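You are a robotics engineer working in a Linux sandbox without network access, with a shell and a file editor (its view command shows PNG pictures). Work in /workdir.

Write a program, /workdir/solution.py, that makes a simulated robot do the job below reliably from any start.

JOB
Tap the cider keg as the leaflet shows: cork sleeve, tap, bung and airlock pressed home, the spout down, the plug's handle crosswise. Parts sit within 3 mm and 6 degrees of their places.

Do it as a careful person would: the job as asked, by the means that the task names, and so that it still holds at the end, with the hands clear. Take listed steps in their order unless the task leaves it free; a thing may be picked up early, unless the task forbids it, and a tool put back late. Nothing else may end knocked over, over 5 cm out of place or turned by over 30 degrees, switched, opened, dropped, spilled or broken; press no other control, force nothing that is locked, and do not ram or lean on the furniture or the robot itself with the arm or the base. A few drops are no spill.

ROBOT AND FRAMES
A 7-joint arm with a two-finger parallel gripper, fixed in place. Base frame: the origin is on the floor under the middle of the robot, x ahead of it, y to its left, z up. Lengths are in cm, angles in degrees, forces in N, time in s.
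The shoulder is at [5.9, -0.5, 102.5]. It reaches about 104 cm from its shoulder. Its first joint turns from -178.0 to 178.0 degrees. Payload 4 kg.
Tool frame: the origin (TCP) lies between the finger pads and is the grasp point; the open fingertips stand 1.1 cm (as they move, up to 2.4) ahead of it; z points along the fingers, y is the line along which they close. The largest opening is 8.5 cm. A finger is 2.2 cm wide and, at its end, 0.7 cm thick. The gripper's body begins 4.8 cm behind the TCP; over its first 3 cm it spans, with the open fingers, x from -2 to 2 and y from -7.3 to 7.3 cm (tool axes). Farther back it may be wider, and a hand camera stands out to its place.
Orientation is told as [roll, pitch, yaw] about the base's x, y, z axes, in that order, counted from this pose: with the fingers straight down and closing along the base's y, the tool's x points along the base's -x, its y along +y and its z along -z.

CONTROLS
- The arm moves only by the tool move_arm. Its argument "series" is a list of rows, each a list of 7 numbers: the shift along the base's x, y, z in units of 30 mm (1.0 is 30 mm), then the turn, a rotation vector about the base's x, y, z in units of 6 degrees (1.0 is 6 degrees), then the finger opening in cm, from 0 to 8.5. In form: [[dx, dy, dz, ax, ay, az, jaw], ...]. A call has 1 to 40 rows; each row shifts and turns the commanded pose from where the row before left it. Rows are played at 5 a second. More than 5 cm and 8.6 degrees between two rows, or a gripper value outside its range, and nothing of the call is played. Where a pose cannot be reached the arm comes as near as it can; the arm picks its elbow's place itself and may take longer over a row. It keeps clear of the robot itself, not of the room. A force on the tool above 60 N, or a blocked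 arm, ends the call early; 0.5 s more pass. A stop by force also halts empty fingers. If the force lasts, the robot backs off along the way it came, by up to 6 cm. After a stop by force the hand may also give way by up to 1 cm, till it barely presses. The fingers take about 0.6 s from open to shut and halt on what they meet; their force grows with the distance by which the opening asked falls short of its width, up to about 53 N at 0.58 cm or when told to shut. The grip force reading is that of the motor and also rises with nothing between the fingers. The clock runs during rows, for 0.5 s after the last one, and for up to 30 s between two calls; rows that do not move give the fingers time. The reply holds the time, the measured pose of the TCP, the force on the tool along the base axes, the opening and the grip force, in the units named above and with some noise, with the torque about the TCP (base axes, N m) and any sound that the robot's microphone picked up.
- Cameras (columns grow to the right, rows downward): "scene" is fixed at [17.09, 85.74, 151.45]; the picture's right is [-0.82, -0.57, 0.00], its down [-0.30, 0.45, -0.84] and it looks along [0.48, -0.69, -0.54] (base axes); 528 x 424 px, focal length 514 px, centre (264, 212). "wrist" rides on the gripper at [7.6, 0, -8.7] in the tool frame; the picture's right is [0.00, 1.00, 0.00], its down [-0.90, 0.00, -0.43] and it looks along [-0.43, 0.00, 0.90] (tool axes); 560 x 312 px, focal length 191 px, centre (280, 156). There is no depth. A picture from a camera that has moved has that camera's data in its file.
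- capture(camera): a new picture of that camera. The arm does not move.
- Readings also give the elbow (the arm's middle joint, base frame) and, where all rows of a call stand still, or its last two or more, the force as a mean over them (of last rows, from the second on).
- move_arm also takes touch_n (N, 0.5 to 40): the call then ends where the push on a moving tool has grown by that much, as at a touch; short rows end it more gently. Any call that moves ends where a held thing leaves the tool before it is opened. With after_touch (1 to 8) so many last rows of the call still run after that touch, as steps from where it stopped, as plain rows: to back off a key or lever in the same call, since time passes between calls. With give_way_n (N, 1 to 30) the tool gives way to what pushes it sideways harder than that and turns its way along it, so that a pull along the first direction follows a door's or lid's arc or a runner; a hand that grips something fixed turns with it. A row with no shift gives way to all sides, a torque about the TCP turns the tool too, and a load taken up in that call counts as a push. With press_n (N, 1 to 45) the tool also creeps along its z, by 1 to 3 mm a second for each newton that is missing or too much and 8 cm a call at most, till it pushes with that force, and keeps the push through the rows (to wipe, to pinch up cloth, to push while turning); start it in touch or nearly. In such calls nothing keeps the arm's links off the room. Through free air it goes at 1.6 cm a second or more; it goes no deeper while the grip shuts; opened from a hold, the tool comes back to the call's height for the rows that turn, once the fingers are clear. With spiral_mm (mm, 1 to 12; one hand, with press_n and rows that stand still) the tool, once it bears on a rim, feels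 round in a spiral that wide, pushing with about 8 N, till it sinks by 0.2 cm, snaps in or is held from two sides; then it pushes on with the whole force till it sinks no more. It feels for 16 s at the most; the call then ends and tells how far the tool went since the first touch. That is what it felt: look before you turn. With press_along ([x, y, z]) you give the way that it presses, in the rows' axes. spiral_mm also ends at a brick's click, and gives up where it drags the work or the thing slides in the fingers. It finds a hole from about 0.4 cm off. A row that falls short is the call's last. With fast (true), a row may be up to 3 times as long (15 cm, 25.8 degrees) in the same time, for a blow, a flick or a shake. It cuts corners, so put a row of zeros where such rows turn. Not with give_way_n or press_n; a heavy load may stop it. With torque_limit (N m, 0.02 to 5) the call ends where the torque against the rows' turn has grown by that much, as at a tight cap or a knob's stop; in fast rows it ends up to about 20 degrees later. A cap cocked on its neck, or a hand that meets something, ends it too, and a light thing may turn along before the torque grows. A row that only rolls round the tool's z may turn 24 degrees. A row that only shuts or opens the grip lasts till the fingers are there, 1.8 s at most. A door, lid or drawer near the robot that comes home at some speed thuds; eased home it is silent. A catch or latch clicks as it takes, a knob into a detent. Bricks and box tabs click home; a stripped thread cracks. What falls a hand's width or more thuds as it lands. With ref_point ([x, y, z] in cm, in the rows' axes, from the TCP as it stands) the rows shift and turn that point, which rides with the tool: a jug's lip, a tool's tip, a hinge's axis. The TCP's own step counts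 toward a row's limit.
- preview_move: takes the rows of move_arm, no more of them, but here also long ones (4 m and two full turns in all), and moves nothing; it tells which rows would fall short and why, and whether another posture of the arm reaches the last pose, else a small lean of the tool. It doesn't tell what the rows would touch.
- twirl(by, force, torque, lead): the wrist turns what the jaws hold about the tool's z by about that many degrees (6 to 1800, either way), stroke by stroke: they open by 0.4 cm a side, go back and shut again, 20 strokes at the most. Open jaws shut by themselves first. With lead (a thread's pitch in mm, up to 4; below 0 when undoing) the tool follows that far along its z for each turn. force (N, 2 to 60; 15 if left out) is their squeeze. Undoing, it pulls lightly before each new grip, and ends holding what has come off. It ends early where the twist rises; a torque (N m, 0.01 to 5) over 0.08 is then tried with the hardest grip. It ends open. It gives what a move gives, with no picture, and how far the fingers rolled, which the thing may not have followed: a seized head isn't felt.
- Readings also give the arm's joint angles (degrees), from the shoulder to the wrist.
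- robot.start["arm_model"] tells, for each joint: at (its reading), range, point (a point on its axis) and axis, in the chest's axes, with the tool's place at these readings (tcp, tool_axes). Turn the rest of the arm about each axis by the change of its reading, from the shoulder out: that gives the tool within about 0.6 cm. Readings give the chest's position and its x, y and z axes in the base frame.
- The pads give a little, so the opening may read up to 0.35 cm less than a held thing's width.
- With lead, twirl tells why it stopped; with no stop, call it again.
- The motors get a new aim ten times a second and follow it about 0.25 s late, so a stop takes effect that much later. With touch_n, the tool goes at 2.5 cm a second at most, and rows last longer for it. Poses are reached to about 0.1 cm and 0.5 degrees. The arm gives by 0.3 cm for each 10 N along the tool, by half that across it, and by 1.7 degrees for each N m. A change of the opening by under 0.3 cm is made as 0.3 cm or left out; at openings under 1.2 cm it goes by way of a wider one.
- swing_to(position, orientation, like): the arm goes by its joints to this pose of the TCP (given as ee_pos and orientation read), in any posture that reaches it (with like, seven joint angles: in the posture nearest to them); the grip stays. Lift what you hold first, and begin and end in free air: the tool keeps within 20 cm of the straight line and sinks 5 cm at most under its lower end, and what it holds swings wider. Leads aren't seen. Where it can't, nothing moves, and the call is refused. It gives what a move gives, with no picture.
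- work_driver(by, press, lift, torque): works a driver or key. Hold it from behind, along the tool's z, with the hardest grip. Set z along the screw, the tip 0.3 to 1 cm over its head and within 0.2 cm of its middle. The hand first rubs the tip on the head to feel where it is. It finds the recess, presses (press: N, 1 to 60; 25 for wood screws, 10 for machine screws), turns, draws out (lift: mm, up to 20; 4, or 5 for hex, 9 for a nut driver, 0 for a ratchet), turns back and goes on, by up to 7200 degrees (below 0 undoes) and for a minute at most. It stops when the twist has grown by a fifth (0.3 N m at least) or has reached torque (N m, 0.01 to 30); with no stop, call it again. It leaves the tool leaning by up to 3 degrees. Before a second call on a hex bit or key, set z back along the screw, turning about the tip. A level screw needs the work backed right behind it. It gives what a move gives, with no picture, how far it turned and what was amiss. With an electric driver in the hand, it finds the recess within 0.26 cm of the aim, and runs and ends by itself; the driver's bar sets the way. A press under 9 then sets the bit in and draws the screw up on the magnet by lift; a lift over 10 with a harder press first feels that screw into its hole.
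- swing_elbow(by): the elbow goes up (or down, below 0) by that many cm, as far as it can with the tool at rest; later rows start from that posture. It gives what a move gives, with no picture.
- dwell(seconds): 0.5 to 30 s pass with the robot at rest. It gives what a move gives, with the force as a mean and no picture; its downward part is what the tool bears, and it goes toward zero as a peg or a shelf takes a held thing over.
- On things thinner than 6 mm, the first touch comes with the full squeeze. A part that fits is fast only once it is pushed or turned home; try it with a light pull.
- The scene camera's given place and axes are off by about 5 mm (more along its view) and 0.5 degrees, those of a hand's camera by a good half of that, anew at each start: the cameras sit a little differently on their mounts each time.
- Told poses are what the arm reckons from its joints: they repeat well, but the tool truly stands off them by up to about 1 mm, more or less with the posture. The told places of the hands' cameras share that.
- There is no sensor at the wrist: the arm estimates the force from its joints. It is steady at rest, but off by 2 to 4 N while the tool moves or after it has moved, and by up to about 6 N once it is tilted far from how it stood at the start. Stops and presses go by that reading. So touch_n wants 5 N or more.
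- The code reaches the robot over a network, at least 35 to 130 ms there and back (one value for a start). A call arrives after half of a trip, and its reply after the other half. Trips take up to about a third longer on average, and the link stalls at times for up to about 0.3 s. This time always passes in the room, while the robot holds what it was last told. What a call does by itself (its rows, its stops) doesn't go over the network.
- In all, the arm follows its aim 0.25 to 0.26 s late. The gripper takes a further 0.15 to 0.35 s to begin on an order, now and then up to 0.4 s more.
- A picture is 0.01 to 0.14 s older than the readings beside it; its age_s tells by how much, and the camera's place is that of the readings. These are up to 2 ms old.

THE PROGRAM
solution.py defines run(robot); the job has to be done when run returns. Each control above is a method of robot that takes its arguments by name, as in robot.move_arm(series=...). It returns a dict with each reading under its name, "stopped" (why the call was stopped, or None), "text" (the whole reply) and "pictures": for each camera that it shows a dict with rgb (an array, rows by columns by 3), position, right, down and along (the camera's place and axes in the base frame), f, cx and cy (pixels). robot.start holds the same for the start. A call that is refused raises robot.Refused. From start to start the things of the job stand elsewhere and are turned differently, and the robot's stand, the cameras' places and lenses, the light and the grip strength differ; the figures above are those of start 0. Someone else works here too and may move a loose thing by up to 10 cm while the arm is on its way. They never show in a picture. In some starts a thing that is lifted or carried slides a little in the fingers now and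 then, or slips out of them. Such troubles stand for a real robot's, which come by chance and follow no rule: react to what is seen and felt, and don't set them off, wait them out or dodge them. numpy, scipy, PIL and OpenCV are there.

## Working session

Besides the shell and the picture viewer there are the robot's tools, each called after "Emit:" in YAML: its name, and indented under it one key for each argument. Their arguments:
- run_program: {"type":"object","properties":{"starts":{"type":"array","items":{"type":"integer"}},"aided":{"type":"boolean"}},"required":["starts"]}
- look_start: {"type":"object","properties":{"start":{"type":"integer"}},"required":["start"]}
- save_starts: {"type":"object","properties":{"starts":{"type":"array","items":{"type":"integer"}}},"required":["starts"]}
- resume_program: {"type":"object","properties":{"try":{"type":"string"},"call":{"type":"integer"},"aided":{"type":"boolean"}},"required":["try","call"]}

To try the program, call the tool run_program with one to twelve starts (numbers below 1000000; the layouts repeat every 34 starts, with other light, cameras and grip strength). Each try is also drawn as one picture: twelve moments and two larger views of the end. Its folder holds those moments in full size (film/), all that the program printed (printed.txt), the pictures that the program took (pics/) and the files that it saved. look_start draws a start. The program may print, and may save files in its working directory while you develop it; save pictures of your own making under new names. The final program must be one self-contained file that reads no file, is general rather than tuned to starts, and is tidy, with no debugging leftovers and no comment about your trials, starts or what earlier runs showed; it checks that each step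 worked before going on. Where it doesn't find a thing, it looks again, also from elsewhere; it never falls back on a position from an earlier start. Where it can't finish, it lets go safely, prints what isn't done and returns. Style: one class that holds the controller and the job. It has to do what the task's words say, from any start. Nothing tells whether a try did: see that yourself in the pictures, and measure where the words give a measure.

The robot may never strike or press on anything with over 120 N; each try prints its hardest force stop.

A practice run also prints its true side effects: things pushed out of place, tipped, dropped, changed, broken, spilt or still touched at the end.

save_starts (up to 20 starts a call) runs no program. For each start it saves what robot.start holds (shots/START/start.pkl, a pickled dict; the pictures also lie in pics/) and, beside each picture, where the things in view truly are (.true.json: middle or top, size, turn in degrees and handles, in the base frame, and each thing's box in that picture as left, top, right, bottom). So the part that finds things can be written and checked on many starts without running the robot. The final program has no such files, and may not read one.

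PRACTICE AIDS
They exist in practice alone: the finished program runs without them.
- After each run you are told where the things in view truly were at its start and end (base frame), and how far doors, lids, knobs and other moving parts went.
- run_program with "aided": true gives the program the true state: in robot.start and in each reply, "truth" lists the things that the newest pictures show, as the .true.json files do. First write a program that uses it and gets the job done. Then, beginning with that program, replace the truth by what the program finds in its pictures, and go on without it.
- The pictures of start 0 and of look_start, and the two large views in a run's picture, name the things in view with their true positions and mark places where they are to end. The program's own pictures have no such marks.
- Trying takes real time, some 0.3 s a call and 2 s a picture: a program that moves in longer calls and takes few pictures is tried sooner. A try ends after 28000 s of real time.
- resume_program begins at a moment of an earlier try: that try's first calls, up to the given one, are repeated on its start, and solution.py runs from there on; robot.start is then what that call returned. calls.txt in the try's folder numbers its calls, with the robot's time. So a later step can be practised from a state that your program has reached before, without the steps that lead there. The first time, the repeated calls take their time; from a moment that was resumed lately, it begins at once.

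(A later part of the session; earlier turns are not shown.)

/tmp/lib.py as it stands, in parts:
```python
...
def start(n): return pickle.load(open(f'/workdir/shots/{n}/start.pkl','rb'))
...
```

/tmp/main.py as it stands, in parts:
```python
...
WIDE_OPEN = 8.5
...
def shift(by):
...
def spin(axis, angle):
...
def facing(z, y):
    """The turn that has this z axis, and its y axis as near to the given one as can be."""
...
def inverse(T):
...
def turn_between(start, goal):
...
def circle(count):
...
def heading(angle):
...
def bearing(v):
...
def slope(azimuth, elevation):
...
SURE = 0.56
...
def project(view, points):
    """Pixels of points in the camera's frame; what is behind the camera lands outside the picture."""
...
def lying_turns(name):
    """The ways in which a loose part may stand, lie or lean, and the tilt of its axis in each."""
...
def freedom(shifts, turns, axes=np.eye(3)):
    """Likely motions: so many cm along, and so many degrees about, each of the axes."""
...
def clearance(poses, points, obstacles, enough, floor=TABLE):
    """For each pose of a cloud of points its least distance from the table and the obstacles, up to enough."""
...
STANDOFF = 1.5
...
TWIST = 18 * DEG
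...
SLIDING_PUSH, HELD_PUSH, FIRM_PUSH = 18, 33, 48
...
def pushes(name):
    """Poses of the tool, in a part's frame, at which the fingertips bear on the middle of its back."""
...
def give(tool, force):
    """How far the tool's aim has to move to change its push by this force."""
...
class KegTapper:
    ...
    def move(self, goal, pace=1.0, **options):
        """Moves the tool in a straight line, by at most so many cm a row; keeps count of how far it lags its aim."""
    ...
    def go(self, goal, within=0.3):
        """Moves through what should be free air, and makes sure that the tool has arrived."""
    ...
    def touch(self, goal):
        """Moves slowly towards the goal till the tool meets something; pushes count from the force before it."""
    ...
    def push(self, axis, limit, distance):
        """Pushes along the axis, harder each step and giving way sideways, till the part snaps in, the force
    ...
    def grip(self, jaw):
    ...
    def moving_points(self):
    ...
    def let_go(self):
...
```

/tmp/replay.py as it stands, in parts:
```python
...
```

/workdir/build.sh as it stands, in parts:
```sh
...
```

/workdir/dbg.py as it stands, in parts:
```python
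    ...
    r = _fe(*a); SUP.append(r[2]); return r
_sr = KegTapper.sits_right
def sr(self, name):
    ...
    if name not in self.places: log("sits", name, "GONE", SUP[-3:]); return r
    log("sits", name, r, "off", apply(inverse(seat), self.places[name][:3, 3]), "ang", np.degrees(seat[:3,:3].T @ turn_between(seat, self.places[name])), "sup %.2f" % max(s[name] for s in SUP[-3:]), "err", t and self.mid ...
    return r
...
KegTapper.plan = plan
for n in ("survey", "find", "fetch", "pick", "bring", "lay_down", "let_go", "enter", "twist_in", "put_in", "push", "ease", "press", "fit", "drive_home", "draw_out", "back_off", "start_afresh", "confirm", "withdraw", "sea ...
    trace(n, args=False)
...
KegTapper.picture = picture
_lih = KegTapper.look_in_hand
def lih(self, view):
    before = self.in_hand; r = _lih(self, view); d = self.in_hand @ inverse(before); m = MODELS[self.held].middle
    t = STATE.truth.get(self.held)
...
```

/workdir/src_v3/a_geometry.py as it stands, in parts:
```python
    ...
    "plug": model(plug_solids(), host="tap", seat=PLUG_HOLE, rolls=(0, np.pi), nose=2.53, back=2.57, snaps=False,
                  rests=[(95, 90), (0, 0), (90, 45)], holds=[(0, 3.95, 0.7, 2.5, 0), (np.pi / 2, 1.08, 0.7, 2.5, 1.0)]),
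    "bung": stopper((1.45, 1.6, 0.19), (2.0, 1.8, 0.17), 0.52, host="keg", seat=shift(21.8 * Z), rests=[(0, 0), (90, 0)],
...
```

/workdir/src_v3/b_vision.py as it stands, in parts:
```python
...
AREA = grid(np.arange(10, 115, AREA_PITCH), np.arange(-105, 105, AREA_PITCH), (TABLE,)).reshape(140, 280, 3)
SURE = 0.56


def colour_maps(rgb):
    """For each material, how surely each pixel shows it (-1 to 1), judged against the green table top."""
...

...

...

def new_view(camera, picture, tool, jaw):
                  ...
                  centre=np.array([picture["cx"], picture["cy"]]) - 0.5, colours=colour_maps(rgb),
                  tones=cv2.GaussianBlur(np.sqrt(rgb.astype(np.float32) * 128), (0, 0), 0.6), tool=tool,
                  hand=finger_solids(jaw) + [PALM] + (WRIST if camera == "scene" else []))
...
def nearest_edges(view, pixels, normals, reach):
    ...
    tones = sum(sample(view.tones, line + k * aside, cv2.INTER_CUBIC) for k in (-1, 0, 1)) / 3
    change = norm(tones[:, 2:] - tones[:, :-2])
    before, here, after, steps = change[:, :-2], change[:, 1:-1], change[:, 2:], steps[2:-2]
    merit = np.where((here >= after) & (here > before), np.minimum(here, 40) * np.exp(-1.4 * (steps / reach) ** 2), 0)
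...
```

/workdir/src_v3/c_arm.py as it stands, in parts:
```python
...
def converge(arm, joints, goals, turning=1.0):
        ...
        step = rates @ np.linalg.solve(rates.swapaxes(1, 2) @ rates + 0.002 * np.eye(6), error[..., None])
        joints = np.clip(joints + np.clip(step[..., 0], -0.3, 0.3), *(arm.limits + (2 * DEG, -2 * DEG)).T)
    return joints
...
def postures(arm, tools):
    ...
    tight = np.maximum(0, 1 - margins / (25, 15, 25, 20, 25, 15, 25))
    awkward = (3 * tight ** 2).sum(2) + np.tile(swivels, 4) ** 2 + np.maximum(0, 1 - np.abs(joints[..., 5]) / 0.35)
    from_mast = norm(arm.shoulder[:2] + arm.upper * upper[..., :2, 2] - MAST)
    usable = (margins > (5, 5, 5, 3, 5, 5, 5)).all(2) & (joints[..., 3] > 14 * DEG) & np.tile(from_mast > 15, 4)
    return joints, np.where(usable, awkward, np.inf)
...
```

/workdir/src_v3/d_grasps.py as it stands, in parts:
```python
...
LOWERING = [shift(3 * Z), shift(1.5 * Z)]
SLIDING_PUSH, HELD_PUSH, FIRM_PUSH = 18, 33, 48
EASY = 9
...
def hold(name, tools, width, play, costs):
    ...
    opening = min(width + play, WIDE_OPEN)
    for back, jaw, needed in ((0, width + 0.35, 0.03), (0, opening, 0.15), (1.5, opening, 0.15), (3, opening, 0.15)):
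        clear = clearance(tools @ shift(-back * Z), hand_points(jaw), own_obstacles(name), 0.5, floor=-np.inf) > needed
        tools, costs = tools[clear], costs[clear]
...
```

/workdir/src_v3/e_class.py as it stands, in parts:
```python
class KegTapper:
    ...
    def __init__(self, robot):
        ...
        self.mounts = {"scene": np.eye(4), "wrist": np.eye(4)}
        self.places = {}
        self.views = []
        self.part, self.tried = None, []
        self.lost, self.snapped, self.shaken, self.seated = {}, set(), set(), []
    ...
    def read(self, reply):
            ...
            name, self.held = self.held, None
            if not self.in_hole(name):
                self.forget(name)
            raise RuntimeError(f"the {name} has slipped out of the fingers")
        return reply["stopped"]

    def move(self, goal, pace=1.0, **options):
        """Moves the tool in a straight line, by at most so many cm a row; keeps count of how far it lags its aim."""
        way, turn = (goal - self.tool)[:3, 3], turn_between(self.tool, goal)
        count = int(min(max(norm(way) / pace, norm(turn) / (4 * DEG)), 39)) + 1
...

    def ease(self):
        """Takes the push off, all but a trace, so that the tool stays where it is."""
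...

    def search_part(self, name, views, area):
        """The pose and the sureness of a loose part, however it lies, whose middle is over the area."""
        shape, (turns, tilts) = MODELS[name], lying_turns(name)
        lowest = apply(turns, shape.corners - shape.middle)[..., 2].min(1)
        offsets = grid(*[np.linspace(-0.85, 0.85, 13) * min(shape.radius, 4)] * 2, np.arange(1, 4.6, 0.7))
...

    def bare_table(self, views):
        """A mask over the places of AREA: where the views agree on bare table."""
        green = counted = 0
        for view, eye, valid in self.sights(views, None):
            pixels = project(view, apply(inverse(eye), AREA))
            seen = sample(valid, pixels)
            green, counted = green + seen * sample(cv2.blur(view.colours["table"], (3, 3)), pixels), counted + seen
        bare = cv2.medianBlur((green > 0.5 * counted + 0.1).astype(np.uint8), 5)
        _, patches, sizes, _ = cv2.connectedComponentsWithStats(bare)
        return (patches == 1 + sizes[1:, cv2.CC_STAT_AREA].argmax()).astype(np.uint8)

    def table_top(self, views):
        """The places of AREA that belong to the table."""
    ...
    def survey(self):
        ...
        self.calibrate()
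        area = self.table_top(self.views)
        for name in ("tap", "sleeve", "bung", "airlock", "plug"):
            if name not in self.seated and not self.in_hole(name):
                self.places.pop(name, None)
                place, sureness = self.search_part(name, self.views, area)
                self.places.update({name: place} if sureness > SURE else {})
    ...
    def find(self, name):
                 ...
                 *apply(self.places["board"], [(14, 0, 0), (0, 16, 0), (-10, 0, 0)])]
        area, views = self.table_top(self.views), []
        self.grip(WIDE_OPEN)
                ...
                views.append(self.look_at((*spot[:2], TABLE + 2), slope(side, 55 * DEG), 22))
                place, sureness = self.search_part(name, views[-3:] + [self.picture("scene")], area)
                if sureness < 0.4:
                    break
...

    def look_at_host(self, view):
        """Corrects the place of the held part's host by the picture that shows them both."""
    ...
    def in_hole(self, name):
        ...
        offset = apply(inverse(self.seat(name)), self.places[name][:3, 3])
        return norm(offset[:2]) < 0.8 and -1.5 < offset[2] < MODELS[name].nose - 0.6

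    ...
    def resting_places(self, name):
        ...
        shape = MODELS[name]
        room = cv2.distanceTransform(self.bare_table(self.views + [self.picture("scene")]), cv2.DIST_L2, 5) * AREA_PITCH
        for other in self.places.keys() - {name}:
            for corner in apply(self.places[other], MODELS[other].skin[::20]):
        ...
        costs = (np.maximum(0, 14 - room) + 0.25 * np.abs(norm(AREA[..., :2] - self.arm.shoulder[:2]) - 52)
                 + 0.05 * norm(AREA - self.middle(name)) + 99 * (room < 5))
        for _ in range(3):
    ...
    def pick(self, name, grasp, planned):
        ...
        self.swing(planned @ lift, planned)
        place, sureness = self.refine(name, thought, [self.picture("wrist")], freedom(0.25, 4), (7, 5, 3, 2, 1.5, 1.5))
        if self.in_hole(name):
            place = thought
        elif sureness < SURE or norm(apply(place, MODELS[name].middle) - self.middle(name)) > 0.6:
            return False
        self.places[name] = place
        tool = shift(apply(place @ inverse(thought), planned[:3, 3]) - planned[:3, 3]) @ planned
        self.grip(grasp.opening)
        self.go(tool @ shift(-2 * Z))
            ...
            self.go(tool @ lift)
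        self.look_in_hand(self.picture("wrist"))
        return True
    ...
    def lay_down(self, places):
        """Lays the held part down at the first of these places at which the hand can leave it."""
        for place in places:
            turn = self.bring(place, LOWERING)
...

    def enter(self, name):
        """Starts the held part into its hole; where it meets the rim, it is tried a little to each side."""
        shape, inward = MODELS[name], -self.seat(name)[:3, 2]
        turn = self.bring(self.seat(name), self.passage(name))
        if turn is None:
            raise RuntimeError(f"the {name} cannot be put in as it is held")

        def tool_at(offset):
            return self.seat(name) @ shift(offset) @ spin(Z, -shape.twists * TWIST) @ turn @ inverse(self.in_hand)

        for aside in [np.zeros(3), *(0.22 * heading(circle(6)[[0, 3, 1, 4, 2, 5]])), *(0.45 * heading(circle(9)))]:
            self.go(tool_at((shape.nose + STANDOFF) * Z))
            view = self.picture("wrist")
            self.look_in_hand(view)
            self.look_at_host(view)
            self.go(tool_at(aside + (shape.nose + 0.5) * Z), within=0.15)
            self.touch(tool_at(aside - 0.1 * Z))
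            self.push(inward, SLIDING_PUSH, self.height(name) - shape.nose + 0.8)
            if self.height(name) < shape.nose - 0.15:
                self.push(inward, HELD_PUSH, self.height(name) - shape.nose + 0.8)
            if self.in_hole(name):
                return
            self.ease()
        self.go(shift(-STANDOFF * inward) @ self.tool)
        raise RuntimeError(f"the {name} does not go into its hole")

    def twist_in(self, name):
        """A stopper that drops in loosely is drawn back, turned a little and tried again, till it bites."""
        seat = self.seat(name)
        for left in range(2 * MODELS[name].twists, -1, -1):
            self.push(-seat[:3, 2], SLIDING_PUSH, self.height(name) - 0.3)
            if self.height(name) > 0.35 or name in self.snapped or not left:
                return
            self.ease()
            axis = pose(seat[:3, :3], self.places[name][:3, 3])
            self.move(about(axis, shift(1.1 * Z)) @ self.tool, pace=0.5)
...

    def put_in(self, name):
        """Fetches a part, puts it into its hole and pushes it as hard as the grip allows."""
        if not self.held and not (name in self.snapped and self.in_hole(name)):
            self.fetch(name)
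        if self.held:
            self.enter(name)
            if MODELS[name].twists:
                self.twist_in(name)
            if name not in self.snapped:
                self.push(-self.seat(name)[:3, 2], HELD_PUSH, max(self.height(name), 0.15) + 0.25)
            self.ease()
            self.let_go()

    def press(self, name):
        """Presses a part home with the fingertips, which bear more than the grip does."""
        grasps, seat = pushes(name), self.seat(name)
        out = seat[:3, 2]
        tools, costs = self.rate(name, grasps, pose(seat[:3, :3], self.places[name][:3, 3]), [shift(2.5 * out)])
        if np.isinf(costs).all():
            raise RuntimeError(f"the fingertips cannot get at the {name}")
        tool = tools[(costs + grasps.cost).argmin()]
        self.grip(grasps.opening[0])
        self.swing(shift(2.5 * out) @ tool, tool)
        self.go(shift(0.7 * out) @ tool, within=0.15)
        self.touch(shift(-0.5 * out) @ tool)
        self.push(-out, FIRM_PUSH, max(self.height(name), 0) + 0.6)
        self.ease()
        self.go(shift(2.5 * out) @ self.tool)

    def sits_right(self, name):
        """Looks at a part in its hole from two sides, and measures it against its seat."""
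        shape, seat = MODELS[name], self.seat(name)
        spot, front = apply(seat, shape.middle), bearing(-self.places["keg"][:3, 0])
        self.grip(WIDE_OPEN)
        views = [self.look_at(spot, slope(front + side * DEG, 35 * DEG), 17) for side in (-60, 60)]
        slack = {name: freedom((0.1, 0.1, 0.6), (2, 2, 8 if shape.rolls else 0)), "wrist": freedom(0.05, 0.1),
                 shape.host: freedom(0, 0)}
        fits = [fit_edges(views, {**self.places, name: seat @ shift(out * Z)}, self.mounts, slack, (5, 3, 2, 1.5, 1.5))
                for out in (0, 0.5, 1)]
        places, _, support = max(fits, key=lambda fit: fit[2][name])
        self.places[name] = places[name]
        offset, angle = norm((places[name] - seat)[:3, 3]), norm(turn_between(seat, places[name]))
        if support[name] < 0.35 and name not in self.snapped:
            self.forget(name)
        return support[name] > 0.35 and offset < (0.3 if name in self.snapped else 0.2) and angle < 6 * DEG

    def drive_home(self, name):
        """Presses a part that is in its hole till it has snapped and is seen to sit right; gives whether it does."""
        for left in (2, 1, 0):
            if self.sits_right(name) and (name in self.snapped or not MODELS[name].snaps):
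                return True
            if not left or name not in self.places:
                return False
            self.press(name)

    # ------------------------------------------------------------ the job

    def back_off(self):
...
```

```bash
cd /workdir && python - <<'E'
import re
def sub(f, a, b, n=1):
    s=open(f).read(); assert s.count(a)>=1, (f,a); assert n==0 or s.count(a)==n, (f,a,s.count(a)); open(f,'w').write(s.replace(a,b))
def method(name, new, f='src/e_class.py'):
    s=open(f).read(); m=re.search(r'^    def '+name+r'\(.*?(?=^    def |^    # ---|^\n\ndef run)', s, re.S|re.M); assert m, name
    open(f,'w').write(s[:m.start()]+(new.strip('\n')+'\n\n' if new else '')+s[m.end():])
open('/tmp/ed.py','w').write('''import re,os
os.chdir('/workdir')
def sub(f, a, b, n=1):
    f=[x for x in ('src/a_geometry.py','src/b_vision.py','src/c_arm.py','src/d_grasps.py','src/e_class.py') if x[4]==f][0] if len(f)==1 else f
    s=open(f).read(); assert s.count(a)>=1, (f,a); assert n==0 or s.count(a)==n, (f,a,s.count(a)); open(f,'w').write(s.replace(a,b))
def method(name, new, f='src/e_class.py'):
    s=open(f).read(); m=re.search(r'^    def '+name+r'\\(.*?(?=^    def |^    # ---|^\\ndef run)', s, re.S|re.M); assert m, name
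    open(f,'w').write(s[:m.start()]+(new.strip('\\n')+'\\n\\n' if new else '')+s[m.end():])
''')
E
cat > /tmp/e1.py <<'E'
from ed import *
sub('a','rests=[(95, 90), (0, 0), (90, 45)]','rests=[(100, 90), (0, 0), (90, 45)]')
sub('b','tones=cv2.GaussianBlur(np.sqrt(rgb.astype(np.float32) * 128), (0, 0), 0.6), tool=tool,','tones=cv2.GaussianBlur((rgb.astype(np.float32) / 128) ** GAMMA, (0, 0), 0.5), tool=tool,')
sub('b','SURE = 0.56\n','SURE = 0.56\nGAMMA = 1.5\n')
sub('b','    change = norm(tones[:, 2:] - tones[:, :-2])\n','''    level = np.maximum(tones, 0).mean((1, 2)) ** (1 / GAMMA) + 0.03
    change = 43 * norm(tones[:, 2:] - tones[:, :-2]) / level[:, None]
''')
sub('c','*(arm.limits + (2 * DEG, -2 * DEG)).T)','*(arm.limits + (1 * DEG, -1 * DEG)).T)')
sub('c','''    awkward = (3 * tight ** 2).sum(2) + np.tile(swivels, 4) ** 2 + np.maximum(0, 1 - np.abs(joints[..., 5]) / 0.35)
''','''    awkward = (3 * tight ** 2 + np.maximum(0, 5 - margins)).sum(2)
    awkward += np.tile(swivels, 4) ** 2 + np.maximum(0, 1 - np.abs(joints[..., 5]) / 0.35)
''')
sub('c','(margins > (5, 5, 5, 3, 5, 5, 5))','(margins > (4, 4, 4, 1, 4, 4, 4))')
sub('d','''    for back, jaw, needed in ((0, width + 0.35, 0.03), (0, opening, 0.15), (1.5, opening, 0.15), (3, opening, 0.15)):
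''','''    for back, jaw, needed in ((-0.3, width + 0.35, 0.03), (0, opening, 0.15), (1.5, opening, 0.15), (3, opening, 0.15)):
''')
method('way_to','''
    def risk(self, tools):
        """How much a carry through these poses (ways, stops, 4, 4) goes high up or near the table's edge."""
        points = apply(tools @ self.in_hand, [MODELS[self.held].middle])[..., 0, :]
        room = sample(self.table, (points[..., 1::-1] - AREA[0, 0, 1::-1]) / AREA_PITCH)
        drop = points[..., 2] - TABLE
        risks = 0.01 * drop + 0.5 - 0.5 * np.tanh((room - 4 - 0.6 * drop) / 6)
        return ((risks[:, 1:] + risks[:, :-1]) * norm(np.diff(points, axis=1))).sum(1) / 10

    def way_to(self, goal, count=64):
        """The best clear chain of postures to the goal, out of many in which the TCP goes by three corners."""
        ends = forward(self.arm, np.array([self.joints, goal]))[0]
        length = np.abs(goal - self.joints).max() / (35 * DEG) + norm(ends[1, :3, 3] - ends[0, :3, 3]) / 25
        shares = np.linspace(0, 1, 3 + 2 * int(length * (0.8 if self.held else 0.45)))[:, None]
        levels, wildness = grid(TABLE + 8 + 5.5 * np.arange(8), np.linspace(0, 1, count // 8)).T[..., None, None]
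        even = self.joints + shares * (goal - self.joints)
        even = even + np.sin(np.pi * shares) * wildness ** 2 * self.random.normal(0, 25 * DEG, (count, 1, 7))
        corners = ends[:, :3, 3] - wildness * self.random.uniform(0, 10, (count, 2, 1)) * ends[:, :3, 2]
        corners = np.insert(corners, 1, corners.mean(1) * (1, 1, 0), axis=1)
        corners += np.sqrt(wildness) * self.random.normal(0, 1, (count, 3, 3)) * ((4, 4, 0), (9, 9, 0), (4, 4, 0))
        corners[..., 2:] = np.maximum(corners[..., 2:], levels)
        stops = (np.maximum(0, 1 - np.abs(2 * shares - (0, 1, 2))) @ corners).reshape(-1, 3)
        even = even.reshape(-1, 7)
        ways = converge(self.arm, even, pose(forward(self.arm, even)[0][:, :3, :3], stops), turning=0.1)
        ways = np.hstack([np.tile(self.joints, (count, 1, 1)), ways.reshape(count, -1, 7), np.tile(goal, (count, 1, 1))])
        costs = travel(ways[:, :-1], ways[:, 1:]).sum(1)
        if self.held:
            costs += self.risk(forward(self.arm, ways.reshape(-1, 7))[0].reshape(count, -1, 4, 4))
        obstacles = self.obstacles(without=self.held)
        for way in ways[costs.argsort()]:
            steps = np.abs(np.diff(way, axis=0)).max(1)
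            way = way[np.r_[True, steps[1:] > 1 * DEG, True]]
            if steps.max() < 70 * DEG and self.way_is_clear(way, obstacles):
                return way[1:]
        return None
''')
E
sleep 200; cat /tmp/bash_jobs.1000/f9cc966fda04/stdout /tmp/bash_jobs.1000/f9cc966fda04/stderr
```

```text
011_start51 plug [ 31.2  -24.94  -1.  ] t113/0 q0.60
/workdir/runs/011_start53/rec.pkl no data
011_start54 sleeve MISSING q0.24 | plug MISSING q0.42 | bung MISSING q0.33 | airlock MISSING q0.00
012_start60 bung [0.03 0.05 0.01] t3/0 q0.60
012_start66 plug [-0.24  0.18  0.28] t1/0 q0.63 | airlock [-0.27  0.01  0.26] t88/88 q0.60
026_start1 board [-0.04  0.7  -0.01] t0/0 q1.00
027_start51 plug [-0.06  0.22 -0.1 ] t2/0 q0.57
board    49 mean [-0.01  0.01 -0.01  1.    0.  ] sd [0.1  0.14 0.   0.   0.  ] minq 1.00
sleeve   48 mean [-0.03  0.01  0.06  0.8  -0.74] sd [0.1  0.11 0.04 0.04 0.75] minq 0.66
tap      49 mean [-0.08  0.01  0.07  0.76  0.2 ] sd [0.1  0.11 0.04 0.04 0.18] minq 0.66
plug     48 mean [ 0.65 -0.5  -0.02  0.76  3.14] sd [ 4.46  3.57  0.15  0.06 16.01] minq 0.57
bung     48 mean [-0.01  0.02 -0.02  0.76  1.33] sd [0.1  0.12 0.06 0.04 1.27] minq 0.60
airlock  48 mean [-0.01  0.02  0.03  0.74  0.89] sd [0.12 0.12 0.06 0.05 1.08] minq 0.60

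real	11m25.423s
user	21m36.687s
sys	0m13.389s
```

```bash
cd /tmp && python e1.py && cat > /tmp/e2.py <<'E'
from ed import *
sub('e','''        self.places = {}
        self.views = []
''','''        self.places, self.lay = {}, {}
        self.views, self.table = [], np.zeros(AREA.shape[:2], np.float32)
''')
method('bare_table','''
    def bare_table(self, views):
        """A mask over the places of AREA: where the views agree on bare table."""
        green = counted = 0
        for view, eye, valid in self.sights(views, None):
            pixels = project(view, apply(inverse(eye), AREA))
            seen = sample(valid, pixels)
            green, counted = green + seen * sample(cv2.blur(view.colours["table"], (3, 3)), pixels), counted + seen
        bare = cv2.medianBlur((green > 0.5 * counted + 0.1).astype(np.uint8), 5)
        _, patches, sizes, _ = cv2.connectedComponentsWithStats(bare)
        return bare * (sizes[patches, cv2.CC_STAT_AREA] > 200)
''')
method('table_top','''
    def measure_table(self):
        """Notes for each place of AREA how far it lies inside the table's edge."""
        mask = self.bare_table(self.views) | (self.table > 0)
        if not mask.any():
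            raise RuntimeError("the table is not to be seen")
        self.table = inside(cv2.fillConvexPoly(mask, cv2.convexHull(cv2.findNonZero(mask)), 1))
''')
sub('b','''def colour_maps(rgb):''','''def inside(mask):
    """How far each place of AREA lies inside a mask."""
    return cv2.distanceTransform(mask, cv2.DIST_L2, 5) * AREA_PITCH


def colour_maps(rgb):''')
sub('e','''        area = self.table_top(self.views)
        for name in ("tap"''','''        self.measure_table()
        for name in ("tap"''')
sub('e','self.search_part(name, self.views, area)','self.search_part(name, self.views)')
sub('e','area, views = self.table_top(self.views), []','views = []')
sub('e','[self.picture("scene")], area)\n                if sureness < 0.4','[self.picture("scene")])\n                if sureness < 0.4')
sub('e','''    def search_part(self, name, views, area):
        """The pose and the sureness of a loose part, however it lies, whose middle is over the area."""
        shape, (turns, tilts) = MODELS[name], lying_turns(name)
''','''    def search_part(self, name, views):
        """The pose and the sureness of a loose part, wherever and however it lies on the table or the board."""
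        shape, (turns, tilts), area = MODELS[name], lying_turns(name), AREA[self.table > 0]
''')
sub('e','''room = cv2.distanceTransform(self.bare_table(self.views + [self.picture("scene")]), cv2.DIST_L2, 5) * AREA_PITCH''','''room = inside(self.bare_table(self.views + [self.picture("scene")]))''')
sub('e','''                 + 0.05 * norm(AREA - self.middle(name)) + 99 * (room < 5))''','''                 + 0.5 * np.maximum(0, 20 - self.table) + 0.08 * norm(AREA - self.middle(name)) + 99 * (room < 5))''')
method('look_at_host','')
method('look_in_hand','''
    def look_in_hand(self):
        """Fits the held part anew. It may have slid between the pads, or swivelled if the picture clearly says so."""
        name, view, fits = self.held, self.picture("wrist"), []
        centre = shift(apply(self.in_hand, MODELS[name].middle))
        swivels = ((0, 0.05), (0, 6), (-20, 6), (20, 6), (-40, 6), (40, 6))
        for (angle, play), x, z in product(swivels, (0, -0.7, 0.7), (0, -0.7, 0.7)):
            guess = shift((x, 0, z)) @ centre @ spin(Y, angle * DEG) @ inverse(centre) @ self.in_hand
            slack = {name: freedom((0.3, 0.15, 0.3), (play / 6, play, play / 6), guess[:3, :3].T)}
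            places, _, support = fit_edges([view], {**self.places, name: self.tool @ guess}, self.mounts, slack,
                                           (7, 5, 3, 2, 1.5, 1.5))
            slid = norm(apply(places[name], MODELS[name].middle) - self.middle(name))
            swivelled = norm(turn_between(self.places[name], places[name]))
            fits.append((support[name] - 0.04 * slid - 0.12 * swivelled - 0.01 * play, places[name]))
            if fits[0][0] > 0.77:
                break
        self.places[name] = max(fits, key=lambda fit: fit[0])[1]
        self.in_hand = inverse(self.tool) @ self.places[name]
''')
sub('e','self.look_in_hand(self.picture("wrist"))','self.look_in_hand()',2)
sub('e','-1.5 < offset[2] < MODELS[name].nose - 0.6','-1.5 < offset[2] < MODELS[name].nose - 0.2')
sub('e','''        place, sureness = self.refine(name, thought, [self.picture("wrist")], freedom(0.25, 4), (7, 5, 3, 2, 1.5, 1.5))
        if self.in_hole(name):
            place = thought
        elif sureness < SURE or norm(apply(place, MODELS[name].middle) - self.middle(name)) > 0.6:
            return False
        self.places[name] = place
        tool = shift(apply(place @ inverse(thought), planned[:3, 3]) - planned[:3, 3]) @ planned
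''','''        if not self.in_hole(name):
            slack = freedom((0.25, 0.25, 0), (1, 1, 4), thought[:3, :3].T)
            place, sureness = self.refine(name, thought, [self.picture("wrist")], slack, (7, 5, 3, 2, 1.5, 1.5))
            if sureness < SURE or norm(apply(place, MODELS[name].middle) - self.middle(name)) > 0.6:
                return False
            self.places[name] = self.lay[name] = place
        tool = shift(apply(self.places[name] @ inverse(thought), planned[:3, 3]) - planned[:3, 3]) @ planned
''')
sub('e','''        """Lays the held part down at the first of these places at which the hand can leave it."""
        for place in places:''','''        """Lays the held part down at the first of these places at which the hand can leave it, or else where it lay."""
        for place in [*places, self.lay[self.held]]:''')
sub('e','''    def ease(self):''','''    def bear(self, axis, force, rows, **options):
        """Plays rows while the robot keeps up a push along the axis; gives why it stopped, if it did."""
        series = [[0, 0, 0, *(turn / (6 * DEG)).tolist(), self.jaw] for turn in rows]
        stopped = self.read(self.robot.move_arm(series=series, press_n=force, press_along=axis.tolist(), **options))
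        self.strain = np.zeros(3) if stopped else give(self.tool, self.rest - self.force)
        return stopped

    def ease(self):''')
method('enter','''
    def enter(self, name):
        """Starts the held part into its hole, feeling round for it under a light push."""
        shape, seat = MODELS[name], self.seat(name)
        turn = self.bring(seat, self.passage(name))
        if turn is None:
            raise RuntimeError(f"the {name} cannot be put in as it is held")

        def tool_at(offset):
            return seat @ shift(offset) @ spin(Z, -shape.twists * TWIST) @ turn @ inverse(self.in_hand)

        for aside in [np.zeros(3), *(0.5 * heading(circle(3)))]:
            self.go(tool_at((shape.nose + STANDOFF) * Z))
            self.look_in_hand()
            self.go(tool_at(aside + (shape.nose + 0.6) * Z), within=0.15)
            self.rest = self.force
            stopped = self.bear(-seat[:3, 2], FEELING_PUSH, np.zeros((3, 3)), spiral_mm=7)
            if name in self.snapped:
                return
            tip = apply(inverse(seat) @ self.places[name], -shape.nose * Z)
            if "sank" in str(stopped) and tip[2] < 0.1:
                self.in_hand = inverse(self.tool) @ shift(-seat[:3, :3] @ (*tip[:2], max(0, tip[2] + 0.3))) @ self.places[name]
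                self.move(tool_at(min(tip[2], -0.3) * Z + shape.nose * Z))
                return
            self.ease()
            self.go(shift(STANDOFF * seat[:3, 2]) @ self.tool)
        raise RuntimeError(f"the {name} does not go into its hole")

    def wiggle(self, name):
        """Works a part that sticks round in a narrow cone, while pushing it."""
        seat = self.seat(name)
        leans = WIGGLE * heading(circle(18)) @ seat[:3, :3].T
        leans = np.vstack([np.linspace(0, leans[0], 4), leans[1:], np.linspace(leans[0], 0, 4)])
        self.bear(-seat[:3, 2], WIGGLING_PUSH, np.diff(leans, axis=0), ref_point=(seat - self.tool)[:3, 3].tolist())
''')
method('put_in','''
    def put_in(self, name):
        """Fetches a part, puts it into its hole and pushes it as hard as the grip allows."""
        if not self.held and not (name in self.snapped and self.in_hole(name)):
            self.fetch(name)
        if self.held:
            self.enter(name)
            if MODELS[name].twists:
                self.twist_in(name)
            else:
                self.push_held(name, WIGGLING_PUSH)
                if name not in self.snapped and self.height(name) > 0.6:
                    self.wiggle(name)
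            self.push_held(name, HELD_PUSH)
            self.ease()
            self.let_go()
''')
sub('e','''    def twist_in(self, name):''','''    def push_held(self, name, limit):
        if name not in self.snapped:
            self.push(-self.seat(name)[:3, 2], limit, max(self.height(name), 0.15) + 0.25)

    def twist_in(self, name):''')
sub('d','SLIDING_PUSH, HELD_PUSH, FIRM_PUSH = 18, 33, 48','WIGGLE = 5 * DEG\nFEELING_PUSH, SLIDING_PUSH, WIGGLING_PUSH, HELD_PUSH, FIRM_PUSH = 15, 18, 25, 33, 48')
method('press','''
    def press(self, name):
        """Presses a part home with the fingertips, which bear more than the grip does."""
        grasps, seat, back = pushes(name), self.seat(name), MODELS[name].back
        out = seat[:3, 2]
        upright = pose(seat[:3, :3], apply(self.places[name], back * Z) - back * out)
        tools, costs = self.rate(name, grasps, upright, [shift(2.5 * out)])
        if np.isinf(costs).all():
            raise RuntimeError(f"the fingertips cannot get at the {name}")
        tool = tools[(costs + grasps.cost).argmin()]
        self.grip(grasps.opening[0])
        self.swing(shift(2.5 * out) @ tool, tool)
        self.go(shift(1.8 * out) @ tool, within=0.15)
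        self.touch(shift(-0.4 * out) @ tool)
        self.push(-out, FIRM_PUSH, (self.tool - tool)[:3, 3] @ out + max(self.height(name), 0) + 0.6)
        if name not in self.snapped and (self.force - self.rest) @ out < 7:
            self.forget(name)
        self.ease()
        self.go(shift(2.5 * out) @ self.tool)
''')
method('sits_right','''
    def sits_right(self, name):
        """Looks at a part in its hole from two sides, and measures it against its seat."""
        shape, seat = MODELS[name], self.seat(name)
        spot, front = apply(seat, shape.middle), bearing(-self.places["keg"][:3, 0])
        self.grip(WIDE_OPEN)
        views = [self.look_at(spot, slope(front + side * DEG, 35 * DEG), 17) for side in (-60, 60)]
        slack = {name: freedom((0.1, 0.1, 0.6), (2, 2, 8 if shape.rolls else 0)), "wrist": freedom(0.05, 0.1),
                 shape.host: freedom(0, 0)}
        fits = [fit_edges(views, {**self.places, name: seat @ shift(out * Z)}, self.mounts, slack, (5, 3, 2, 1.5, 1.5))
                for out in np.arange(0, shape.nose, 0.4)]
        places, _, support = max(fits, key=lambda fit: fit[2][name])
        if support[name] < 0.35:
            return False
        self.places[name] = places[name]
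        offset, angle = norm((places[name] - seat)[:3, 3]), norm(turn_between(seat, places[name]))
        return offset < 0.3 and angle < 6 * DEG and (name in self.snapped or not shape.snaps and self.height(name) < 0.2)
''')
method('drive_home','''
    def drive_home(self, name):
        """Presses a part that is in its hole till it has snapped and is seen to sit right; gives whether it does."""
        for left in (2, 1, 0):
            if name in self.places and self.sits_right(name):
                self.places[name] = self.seat(name)
                return True
            if not left or name not in self.places:
                return False
            self.press(name)
''')
E
python e2.py && cd /workdir && sed -i 's/def lih(self, view):/def lih(self):/; s/r = _lih(self, view)/r = _lih(self)/; s/"twist_in", /"twist_in", "wiggle", /; s/for s in SUP\[-3:\]), "err"/for s in SUP[-4:] if name in s), "err"/' dbg.py && ./build.sh dbg.py && cd /tmp && (OMP_NUM_THREADS=1 python t_survey.py > survey2.txt 2>&1 &) ; sleep 1
```

```text
(no output)
```

```bash
cd /tmp && cat > e3.py <<'E'
from ed import *
sub('e','way = way[np.r_[True, steps[1:] > 1 * DEG, True]]','way = way[np.r_[True, np.minimum(steps[:-1], steps[1:]) > 1 * DEG, True]]')
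sub('e','if "sank" in str(stopped) and tip[2] < 0.1:','if tip[2] < (0.1 if "sank" in str(stopped) else -0.7):')
E
python e3.py; cat > t_way.py <<'E'
from replay import *
from multiprocessing import Pool
def one(f):
    run=f.split('/')[-2]; A=pickle.load(open(f,'rb')); S=A['shots']; out=[]; table=None; done=set()
    for j,s in enumerate(S[:-1]):
        if s['held'] and not S[j-1]['held'] and S[j+1]['held'] and s['camera']=='wrist' and s['held'] not in done:
            k,_=state(run,j); n=k.held; k.in_hand=S[j+1]['in_hand']; k.places[n]=k.tool@k.in_hand
            if table is None: k.measure_table(); table=k.table
            k.table=table; k.grasp=Record(width=round(k.width+.05,1),opening=k.width+1); path=[k.joints]
            k.swing_step=lambda q: path.append(q) or True; t0=time.process_time()
            r=k.bring(k.seat(n),k.passage(n))
            if r is None: continue
            done.add(n)
            T=forward(k.arm,np.array(path))[0]; p=T[:,:3,3]; room=sample(table,((p[:,1::-1]-AREA[0,0,1::-1])/AREA_PITCH)[None])[0]
            out.append('%s n%d L%.0f z%.0f r%.0f R%.1f (%.1fs)'%(n[:3],len(path)-1,norm(np.diff(p,axis=0)).sum(),p[:,2].max(),room.min(),k.risk(T[None])[0],time.process_time()-t0))
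    return run[4:]+' '+' | '.join(out)
if __name__=='__main__':
    with Pool(2) as p:
        for o in p.imap(one,sorted(glob.glob('/workdir/runs/02[67]_*/all.pkl'))): print(o)
E
sleep 560; cat survey2.txt
```

```text
(no output)
```

```bash
cd /tmp; sleep 150; cat survey2.txt; OMP_NUM_THREADS=1 python t_way.py
```

```text
011_start51 plug [-0.24  0.04 -0.01] t0/0 q0.62
/workdir/runs/011_start53/rec.pkl no data
012_start61 board [ 0.6  -0.37 -0.01] t0/0 q1.00
026_start1 board [-0.04  0.68 -0.01] t0/0 q1.00
027_start51 plug [-0.26  0.05  0.01] t0/0 q0.60 | airlock [-0.26 -0.    0.01] t88/88 q0.61
board    49 mean [ 0.    0.   -0.01  1.    0.  ] sd [0.13 0.15 0.   0.   0.  ] minq 1.00
sleeve   49 mean [-0.02  0.01  0.04  0.78 -0.29] sd [0.1  0.11 0.03 0.04 0.56] minq 0.69
tap      49 mean [-0.08  0.01  0.05  0.77  0.21] sd [0.09 0.11 0.02 0.03 0.16] minq 0.65
plug     49 mean [-0.02  0.02  0.    0.76  0.56] sd [0.1  0.12 0.04 0.05 0.42] minq 0.60
bung     49 mean [ 0.    0.01 -0.04  0.77  1.09] sd [0.09 0.11 0.05 0.04 0.6 ] minq 0.65
airlock  49 mean [-0.    0.02  0.    0.75  0.22] sd [0.11 0.11 0.03 0.04 0.59] minq 0.61
start0 sle n6 L42 z93 r4 R7.9 (0.3s) | tap n6 L27 z87 r4 R4.4 (0.1s) | plu n8 L45 z99 r9 R6.0 (0.7s) | bun n8 L60 z108 r15 R4.1 (0.3s) | air n8 L46 z105 r22 R3.5 (0.6s)
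start1 sle n6 L45 z93 r7 R7.3 (0.3s) | tap n6 L35 z87 r3 R4.8 (0.1s) | plu n14 L97 z109 r8 R14.9 (0.4s) | bun n10 L48 z103 r26 R2.3 (0.4s) | air n12 L69 z106 r6 R11.4 (0.7s)
start41 sle n8 L47 z93 r7 R7.3 (0.2s) | tap n6 L37 z87 r3 R4.8 (0.1s) | plu n8 L56 z104 r9 R9.1 (0.7s) | bun n6 L48 z104 r26 R2.6 (0.3s) | air n12 L69 z109 r0 R13.6 (0.5s)
start42 sle n6 L37 z88 r2 R6.2 (0.2s) | tap n6 L41 z93 r0 R6.5 (0.2s) | plu n12 L55 z97 r0 R12.0 (0.5s) | bun n8 L58 z106 r12 R6.2 (0.3s) | air n8 L58 z109 r25 R5.1 (0.7s)
start36 sle n6 L44 z93 r6 R7.6 (0.2s) | tap n6 L33 z88 r5 R4.4 (0.1s) | plu n8 L57 z97 r8 R7.0 (0.6s) | bun n8 L49 z105 r27 R2.4 (0.2s) | air n10 L52 z109 r13 R8.8 (0.9s)
start39 sle n8 L46 z93 r7 R7.0 (0.3s) | tap n6 L33 z88 r5 R4.5 (0.1s) | plu n10 L42 z93 r8 R4.7 (0.4s) | bun n14 L71 z104 r0 R8.3 (0.3s) | air n14 L77 z110 r19 R11.3 (1.1s)
start45 sle n6 L46 z93 r6 R6.6 (0.3s) | tap n12 L47 z93 r0 R5.9 (0.9s) | plu n12 L59 z98 r1 R9.4 (0.3s) | bun n10 L59 z108 r21 R3.0 (0.4s) | air n10 L57 z110 r27 R3.3 (0.9s)
start50 sle n8 L49 z93 r11 R5.8 (0.3s) | tap n6 L33 z87 r9 R2.3 (0.1s) | plu n10 L50 z99 r10 R5.8 (0.4s) | bun n8 L57 z107 r7 R7.8 (0.3s) | air n12 L58 z110 r30 R3.4 (1.1s)
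start51 sle n6 L39 z93 r7 R6.5 (0.2s) | tap n6 L31 z88 r2 R4.0 (0.1s) | plu n10 L53 z92 r4 R9.0 (0.3s)
start52 sle n6 L46 z93 r6 R7.8 (0.2s) | tap n6 L34 z87 r5 R5.2 (0.1s) | plu n10 L62 z93 r6 R8.1 (0.3s) | bun n8 L54 z103 r25 R2.9 (0.2s) | air n8 L50 z110 r25 R4.4 (0.7s)
start53 
start56 sle n6 L38 z93 r7 R6.5 (0.2s) | tap n6 L31 z88 r3 R4.2 (0.1s) | plu n14 L47 z93 r8 R9.0 (0.4s) | bun n12 L54 z107 r26 R3.2 (0.2s) | air n10 L72 z110 r22 R7.0 (0.7s)
start57 sle n6 L36 z93 r10 R4.9 (0.2s) | tap n6 L27 z88 r1 R3.8 (0.2s)
start58 sle n6 L44 z93 r7 R6.6 (0.2s) | tap n6 L34 z87 r5 R4.5 (0.1s) | plu n10 L32 z93 r7 R5.1 (0.3s) | bun n8 L56 z103 r3 R10.1 (0.3s) | air n12 L55 z107 r14 R5.0 (0.3s)
start62 sle n8 L57 z91 r9 R4.4 (0.4s) | tap n6 L52 z93 r0 R8.2 (0.5s) | plu n10 L56 z93 r11 R5.1 (0.6s)
start63 sle n6 L46 z93 r8 R5.2 (0.4s) | tap n6 L42 z93 r3 R5.2 (0.3s) | plu n6 L21 z93 r9 R3.7 (0.2s) | bun n14 L59 z104 r24 R2.6 (0.6s) | air n8 L43 z105 r22 R2.6 (0.6s)
```

```bash
cd /tmp && cat > t_j.py <<'E'
from replay import *
run,name=sys.argv[1:3]; A=pickle.load(open(f'/workdir/runs/{run}/all.pkl','rb')); S=A['shots']
j=[j for j,s in enumerate(S) if s['held']==name][0]
k,_=state(run,j); n=k.held; k.in_hand=S[j+1]['in_hand']; k.places[n]=k.tool@k.in_hand; k.measure_table(); k.grasp=Record(width=round(k.width+.05,1),opening=k.width+1)
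wc=k.way_is_clear; C=[0]
def spy(way,ob):
    r=wc(way,ob); C[0]+=1
    if C[0]<5 or r:
        T=forward(k.arm,way)[0]; shares=np.linspace(0,1,7,endpoint=False)[:,None]; J=np.vstack([a+shares*(b-a) for a,b in zip(way,way[1:])]+[way[-1]])
        tools,piv,axes=forward(k.arm,J); g=clearance(tools,k.moving_points(),ob,2.0)
        fo=shift(piv[:,3])@facing(piv[:,5]-piv[:,3],axes[:,3]); room=clearance(fo,np.linspace(0*Z,k.arm.fore*Z,9),ob[1:],7.5)
        print(C[0],r,'risk %.1f'%k.risk(T[None])[0],'trav %.1f'%travel(way[:-1],way[1:]).sum(),' '.join('(%.0f %.0f %.0f)'%tuple(p) for p in T[:,:3,3]),'gaps',g[::3].round(1),'room %.1f %.1f'%(room[0],room.min()))
    return r
k.way_is_clear=spy; k.swing_step=lambda q: print(np.degrees(q).round()) or True
print(np.degrees(k.joints).round()); k.bring(k.seat(n),k.passage(n)); print({n:k.middle(n) for n in k.places})
E
OMP_NUM_THREADS=1 python t_j.py 026_start0 sleeve;OMP_NUM_THREADS=1 python t_j.py 026_start41 airlock
```

```text
[  18.   35.  -26.  110. -135.  -32.  -75.]
1 False risk 2.9 trav 0.2 (48 25 83) (49 19 83) (51 12 82) (52 5 84) (53 -2 86) gaps [ 2.   2.   0.3 -0.7 -0.6  1.2  2.   2.   1.5  1.1] room 7.5 7.5
2 False risk 4.4 trav 0.3 (48 25 83) (47 27 84) (48 20 83) (50 13 82) (51 5 84) (52 -3 86) (53 -2 86) gaps [ 2.   2.   2.   2.   2.   0.7 -0.9 -0.6  2.   2.   2.   2.   2.   1.5  1.4] room 7.5 7.5
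3 False risk 4.0 trav 0.9 (48 25 83) (48 27 88) (57 20 85) (65 13 82) (59 5 85) (52 -3 87) (53 -2 86) gaps [ 2.   2.   2.   2.   2.   2.   1.8 -0.7  0.2 -2.3 -1.   0.4  2.   1.9  1.4] room 7.5 7.5
4 False risk 4.9 trav 0.4 (48 25 83) (46 27 84) (47 19 83) (48 12 82) (51 5 85) (54 -1 87) (53 -2 86) gaps [ 2.   2.   2.   2.   2.   0.2 -0.5  0.2  2.   2.   2.   1.4  0.8  1.1  1.4] room 7.5 7.5
13 True risk 7.9 trav 0.8 (48 25 83) (51 23 93) (51 16 93) (51 9 93) (50 4 93) (50 -0 93) (53 -2 86) gaps [2.  2.  2.  2.  2.  2.  2.  2.  2.  2.  2.  2.  2.  2.  1.4] room 7.5 7.5
[   6.   28.  -35.  101. -148.  -46.  -57.]
[  26.   24.  -13.  108. -136.  -47.  -82.]
[  31.   24.   -3.  112. -132.  -48.  -89.]
[  26.   21.   -0.  116. -132.  -43.  -75.]
[   7.   16.   -6.  118. -143.  -34.  -39.]
[   9.   28.    0.  119. -132.  -23.  -48.]
{'keg': array([69.44, -2.  , 84.91]), 'board': array([53.82, 19.66, 75.69]), 'leaflet': array([90.2 , 38.45, 87.51]), 'tap': array([52.23, 15.67, 78.18]), 'sleeve': array([50.36, 25.53, 81.32]), 'bung': array([58.77, 37.92, 75.65]), 'airlock': array([66.34, 11.91, 75.61]), 'plug': array([67.96, 18.68, 76.45])}
[  87.   52.  -17.  101.   72.   66. -147.]
1 False risk 5.3 trav 0.9 (22 48 81) (22 48 82) (25 44 82) (28 41 82) (30 37 82) (33 33 82) (36 30 82) (39 26 87) (41 22 91) (44 19 96) (47 15 101) (50 12 106) gaps [ 2.   2.   2.   2.   2.   2.   2.   2.   1.3  1.2  1.4  1.4  2.   2.   1.8  2.   1.6  0.3 -0.6 -1.7 -2.7 -3.2 -2.6 -1.5  0.1  0. ] room 7.5 7.5
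2 False risk 5.5 trav 1.5 (22 48 81) (20 50 84) (26 46 84) (32 42 83) (38 38 83) (44 34 82) (50 30 82) (50 26 87) (50 21 92) (50 17 97) (50 12 102) (50 8 107) (50 12 106) gaps [ 2.   2.   2.   2.   2.   2.   2.   2.   1.8  0.3 -0.1 -0.3  0.3  1.3  1.9  0.7 -0.1 -1.  -1.5 -2.5 -3.5 -4.2 -3.4 -1.4 -0.8  1.1  2.   2.   1.5] room 7.5 7.5
3 False risk 6.9 trav 0.9 (22 48 81) (20 50 82) (23 46 82) (26 42 82) (29 38 82) (32 35 82) (35 31 82) (38 27 87) (40 23 91) (43 18 96) (46 14 101) (49 10 106) (50 12 106) gaps [ 2.   2.   2.   2.   2.   2.   2.   2.   1.9  1.5  1.   1.4  1.4  2.   2.   2.   2.   0.9 -0.3 -1.1 -2.  -3.  -2.8 -1.6  0.   0.2  1.5  1.5  1.5] room 7.5 7.5
4 False risk 7.5 trav 0.9 (22 48 81) (22 50 82) (24 46 82) (26 43 82) (28 39 82) (31 35 82) (33 31 82) (36 27 87) (39 22 92) (43 18 96) (46 13 101) (49 9 106) (50 12 106) gaps [ 2.   2.   2.   2.   2.   2.   2.   2.   1.9  1.6  1.4  1.4  1.4  2.   2.   2.   1.8  0.1 -1.2 -1.5 -1.3 -2.4 -2.6 -1.3  0.3  0.4  1.9  1.7  1.5] room 7.5 7.5
23 True risk 13.6 trav 1.2 (22 48 81) (22 49 93) (22 48 93) (22 46 93) (23 44 93) (23 42 93) (23 40 93) (29 35 96) (35 30 99) (41 25 103) (47 20 106) (52 15 109) (50 12 106) gaps [2.  2.  2.  2.  2.  2.  2.  2.  2.  2.  2.  2.  2.  2.  2.  2.  2.  2.  2.  2.  2.  2.  2.  2.  2.  2.  2.  2.  1.5] room 7.5 7.5
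[  85.   40.  -21.   95.   63.   75. -130.]
[  85.   46.  -18.   81.   51.   88. -128.]
[  82.   51.  -16.   68.   41.   98. -128.]
[  78.   54.  -13.   59.   30.  106. -130.]
[  71.   54.  -12.   56.   19.  110. -133.]
[  62.   52.  -12.   60.    7.  106. -135.]
[  48.   45.   -8.   66.   -2.  103. -126.]
[  33.   39.   -6.   69.  -11.  101. -114.]
[ 18.  36.  -4.  71. -21. 100. -99.]
[  4.  33.  -2.  71. -31.  99. -83.]
[ -7.  33.  -1.  72. -42.  96. -66.]
[-12.  31.   0.  80. -40.  94. -57.]
{'keg': array([49.33, 12.95, 84.98]), 'board': array([37.54, 40.95, 75.69]), 'leaflet': array([72.97, 35.29, 87.51]), 'tap': array([33.77, 13.07, 83.59]), 'sleeve': array([38.82, 13.05, 84.01]), 'airlock': array([25.11, 48.29, 79.32]), 'plug': array([32.82, 12.98, 85.46]), 'bung': array([49.33, 12.97, 95.95])}
```

```bash
cd /tmp && cat > e4.py <<'E'
from ed import *
method('risk','''
    def risk(self, tools):
        """How badly a fall of the held part could end at these poses: worst from high up and near the table's edge."""
        points = apply(tools @ self.in_hand, [MODELS[self.held].middle])[..., 0, :]
        room = sample(self.table, (points[..., 1::-1] - AREA[0, 0, 1::-1]) / AREA_PITCH)
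        drop = np.maximum(points[..., 2] - TABLE, 0)
        return 0.01 * drop + 0.5 - 0.5 * np.tanh((room - 2 - 0.6 * drop) / 6)

    def track(self, line, obstacles, margin):
        """Shifts each of a line of poses so that they make a short and safe track, which keeps a margin from all things."""
        offsets = np.vstack([np.zeros(3), self.random.normal(0, (5, 5, 9), (200, 3))])
        stops = shift(offsets) @ line[:, None]
        gaps = clearance(stops.reshape(-1, 4, 4), self.moving_points()[::3], obstacles, margin).reshape(len(line), -1)
        rates = 1 + 10 * self.risk(stops) if self.held else np.ones(gaps.shape)
        totals, tracks = np.zeros(1), line[None, :1]
        for poses, rate, gap in [*zip(stops, rates, gaps), (line[-1:], rates[-1, :1], margin)]:
            lengths = norm(poses[:, None, :3, 3] - tracks[:, -1, :3, 3])
            costs = totals + lengths * rate[:, None] + 0.15 * lengths ** 2
            tracks = np.hstack([tracks[costs.argmin(1)], poses[:, None]])
            totals = costs.min(1) + 30 * (margin - gap) + 300 * (gap < 0.5)
        return tracks[0, 1:-1]
''')
method('way_to','''
    def way_to(self, goal):
        """A clear chain of postures to the goal; the joints turn about evenly while the TCP keeps to a track."""
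        obstacles = self.obstacles(without=self.held)
        start, end = forward(self.arm, np.array([self.joints, goal]))[0][:, :3, 3]
        for attempt in range(10):
            stride = 1.0 if self.held or attempt > 1 else 2.0
            count = 2 + int(max(np.abs(goal - self.joints).max() / (25 * DEG), norm(end - start) / 8) / stride)
            shares = np.linspace(0, 1, count)[:, None]
            even = self.joints + shares * (goal - self.joints)
            even += (attempt > 4) * np.sin(np.pi * shares) * self.random.normal(0, 20 * DEG, 7)
            line = pose(forward(self.arm, even)[0][:, :3, :3], start + shares * (end - start))
            stops = self.track(line, obstacles, (2.5 if self.held else 4) + 0.6 * attempt)
            way = np.vstack([self.joints, converge(self.arm, even, stops, turning=0.2), goal])
            steps = np.abs(np.diff(way, axis=0)).max(1)
            way = way[np.r_[True, np.minimum(steps[:-1], steps[1:]) > 1 * DEG, True]]
            if steps.max() < 70 * DEG and self.way_is_clear(way, obstacles):
                return way[1:]
        return None
''')
E
python e4.py; sed -i 's/k.risk(T\[None\])\[0\]/((k.risk(T[None])[0][1:]+k.risk(T[None])[0][:-1])*norm(np.diff(p,axis=0))).sum()\/10/' t_way.py; sed -i 's/k.risk(T\[None\])\[0\]/0/' t_j.py; OMP_NUM_THREADS=1 python t_way.py
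```

```text
start0 sle n6 L34 z87 r4 R2.8 (0.3s) | tap n5 L19 z86 r3 R2.7 (0.3s) | plu n6 L43 z101 r6 R5.5 (1.7s) | bun n8 L48 z103 r15 R1.9 (0.2s) | air n6 L35 z106 r23 R1.7 (0.3s)
start1 sle n6 L42 z92 r3 R5.2 (1.4s) | tap n5 L25 z86 r2 R2.5 (0.2s) | plu n11 L60 z93 r9 R4.2 (2.2s) | bun n7 L40 z103 r26 R1.4 (0.1s) | air n9 L59 z106 r11 R2.5 (0.3s)
start41 sle n7 L51 z92 r2 R5.2 (1.6s) | tap n6 L27 z87 r2 R2.4 (0.3s) | plu n6 L52 z107 r7 R7.7 (0.7s) | bun n6 L34 z103 r26 R1.3 (0.1s) | air n8 L62 z107 r0 R3.6 (0.3s)
start42 sle n6 L32 z88 r6 R2.9 (0.5s) | tap n5 L24 z86 r2 R2.2 (0.3s) | plu n10 L41 z95 r3 R5.3 (5.0s) | bun n8 L47 z103 r12 R1.7 (0.2s) | air n7 L39 z107 r25 R1.8 (0.2s)
start36 sle n7 L44 z89 r6 R2.8 (0.7s) | tap n5 L25 z87 r5 R2.4 (0.3s) | plu n6 L47 z99 r7 R5.9 (1.6s) | bun n7 L37 z103 r27 R1.4 (0.1s) | air n7 L38 z105 r13 R1.8 (0.2s)
start39 sle n7 L50 z93 r3 R5.1 (1.6s) | tap n5 L26 z86 r5 R2.4 (0.2s) | plu n6 L40 z95 r7 R4.9 (1.6s) | bun n8 L57 z101 r0 R3.2 (0.2s) | air n9 L58 z107 r19 R2.6 (0.6s)
start45 sle n6 L39 z89 r7 R2.1 (0.6s) | tap n5 L25 z87 r4 R2.1 (0.3s) | plu n9 L45 z96 r4 R7.6 (2.2s) | bun n8 L46 z104 r21 R1.7 (0.3s) | air n7 L39 z108 r27 R1.8 (0.2s)
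start50 sle n6 L41 z89 r10 R1.5 (0.6s) | tap n5 L25 z86 r8 R1.5 (0.3s) | plu n8 L71 z111 r12 R8.6 (2.7s) | bun n6 L45 z103 r7 R2.1 (0.3s) | air n9 L43 z106 r30 R2.0 (1.0s)
start51 sle n6 L36 z89 r6 R2.8 (0.6s) | tap n5 L23 z87 r2 R2.3 (0.3s) | plu n8 L53 z95 r8 R5.9 (1.7s)
start52 sle n6 L37 z88 r6 R3.1 (0.5s) | tap n5 L32 z92 r0 R6.0 (0.6s) | plu n9 L61 z96 r9 R6.0 (2.2s) | bun n8 L45 z103 r25 R1.6 (0.2s) | air n6 L42 z108 r25 R2.2 (0.7s)
start53 
start56 sle n6 L38 z89 r5 R2.8 (0.6s) | tap n5 L20 z87 r2 R2.5 (0.3s) | plu n8 L44 z94 r8 R5.0 (0.9s) | bun n8 L45 z108 r26 R2.1 (3.6s) | air n8 L50 z108 r22 R2.2 (0.3s)
start57 sle n6 L27 z87 r9 R1.6 (0.3s) | tap n5 L21 z87 r5 R1.6 (0.3s)
start58 sle n6 L37 z90 r6 R2.9 (0.5s) | tap n5 L33 z92 r0 R5.8 (0.6s) | plu n7 L46 z97 r8 R5.4 (1.0s) | bun n8 L52 z103 r3 R2.5 (0.2s) | air n8 L54 z106 r14 R2.1 (0.2s)
start62 sle n6 L39 z88 r8 R1.4 (0.6s) | tap n6 L29 z86 r7 R1.3 (0.3s) | plu n8 L59 z92 r11 R4.0 (1.5s)
start63 sle n6 L35 z89 r8 R2.0 (0.5s) | tap n5 L34 z89 r4 R2.9 (0.6s) | plu n4 L21 z96 r6 R3.6 (0.7s) | bun n9 L44 z102 r24 R1.5 (0.2s) | air n6 L34 z105 r25 R1.6 (0.3s)
```

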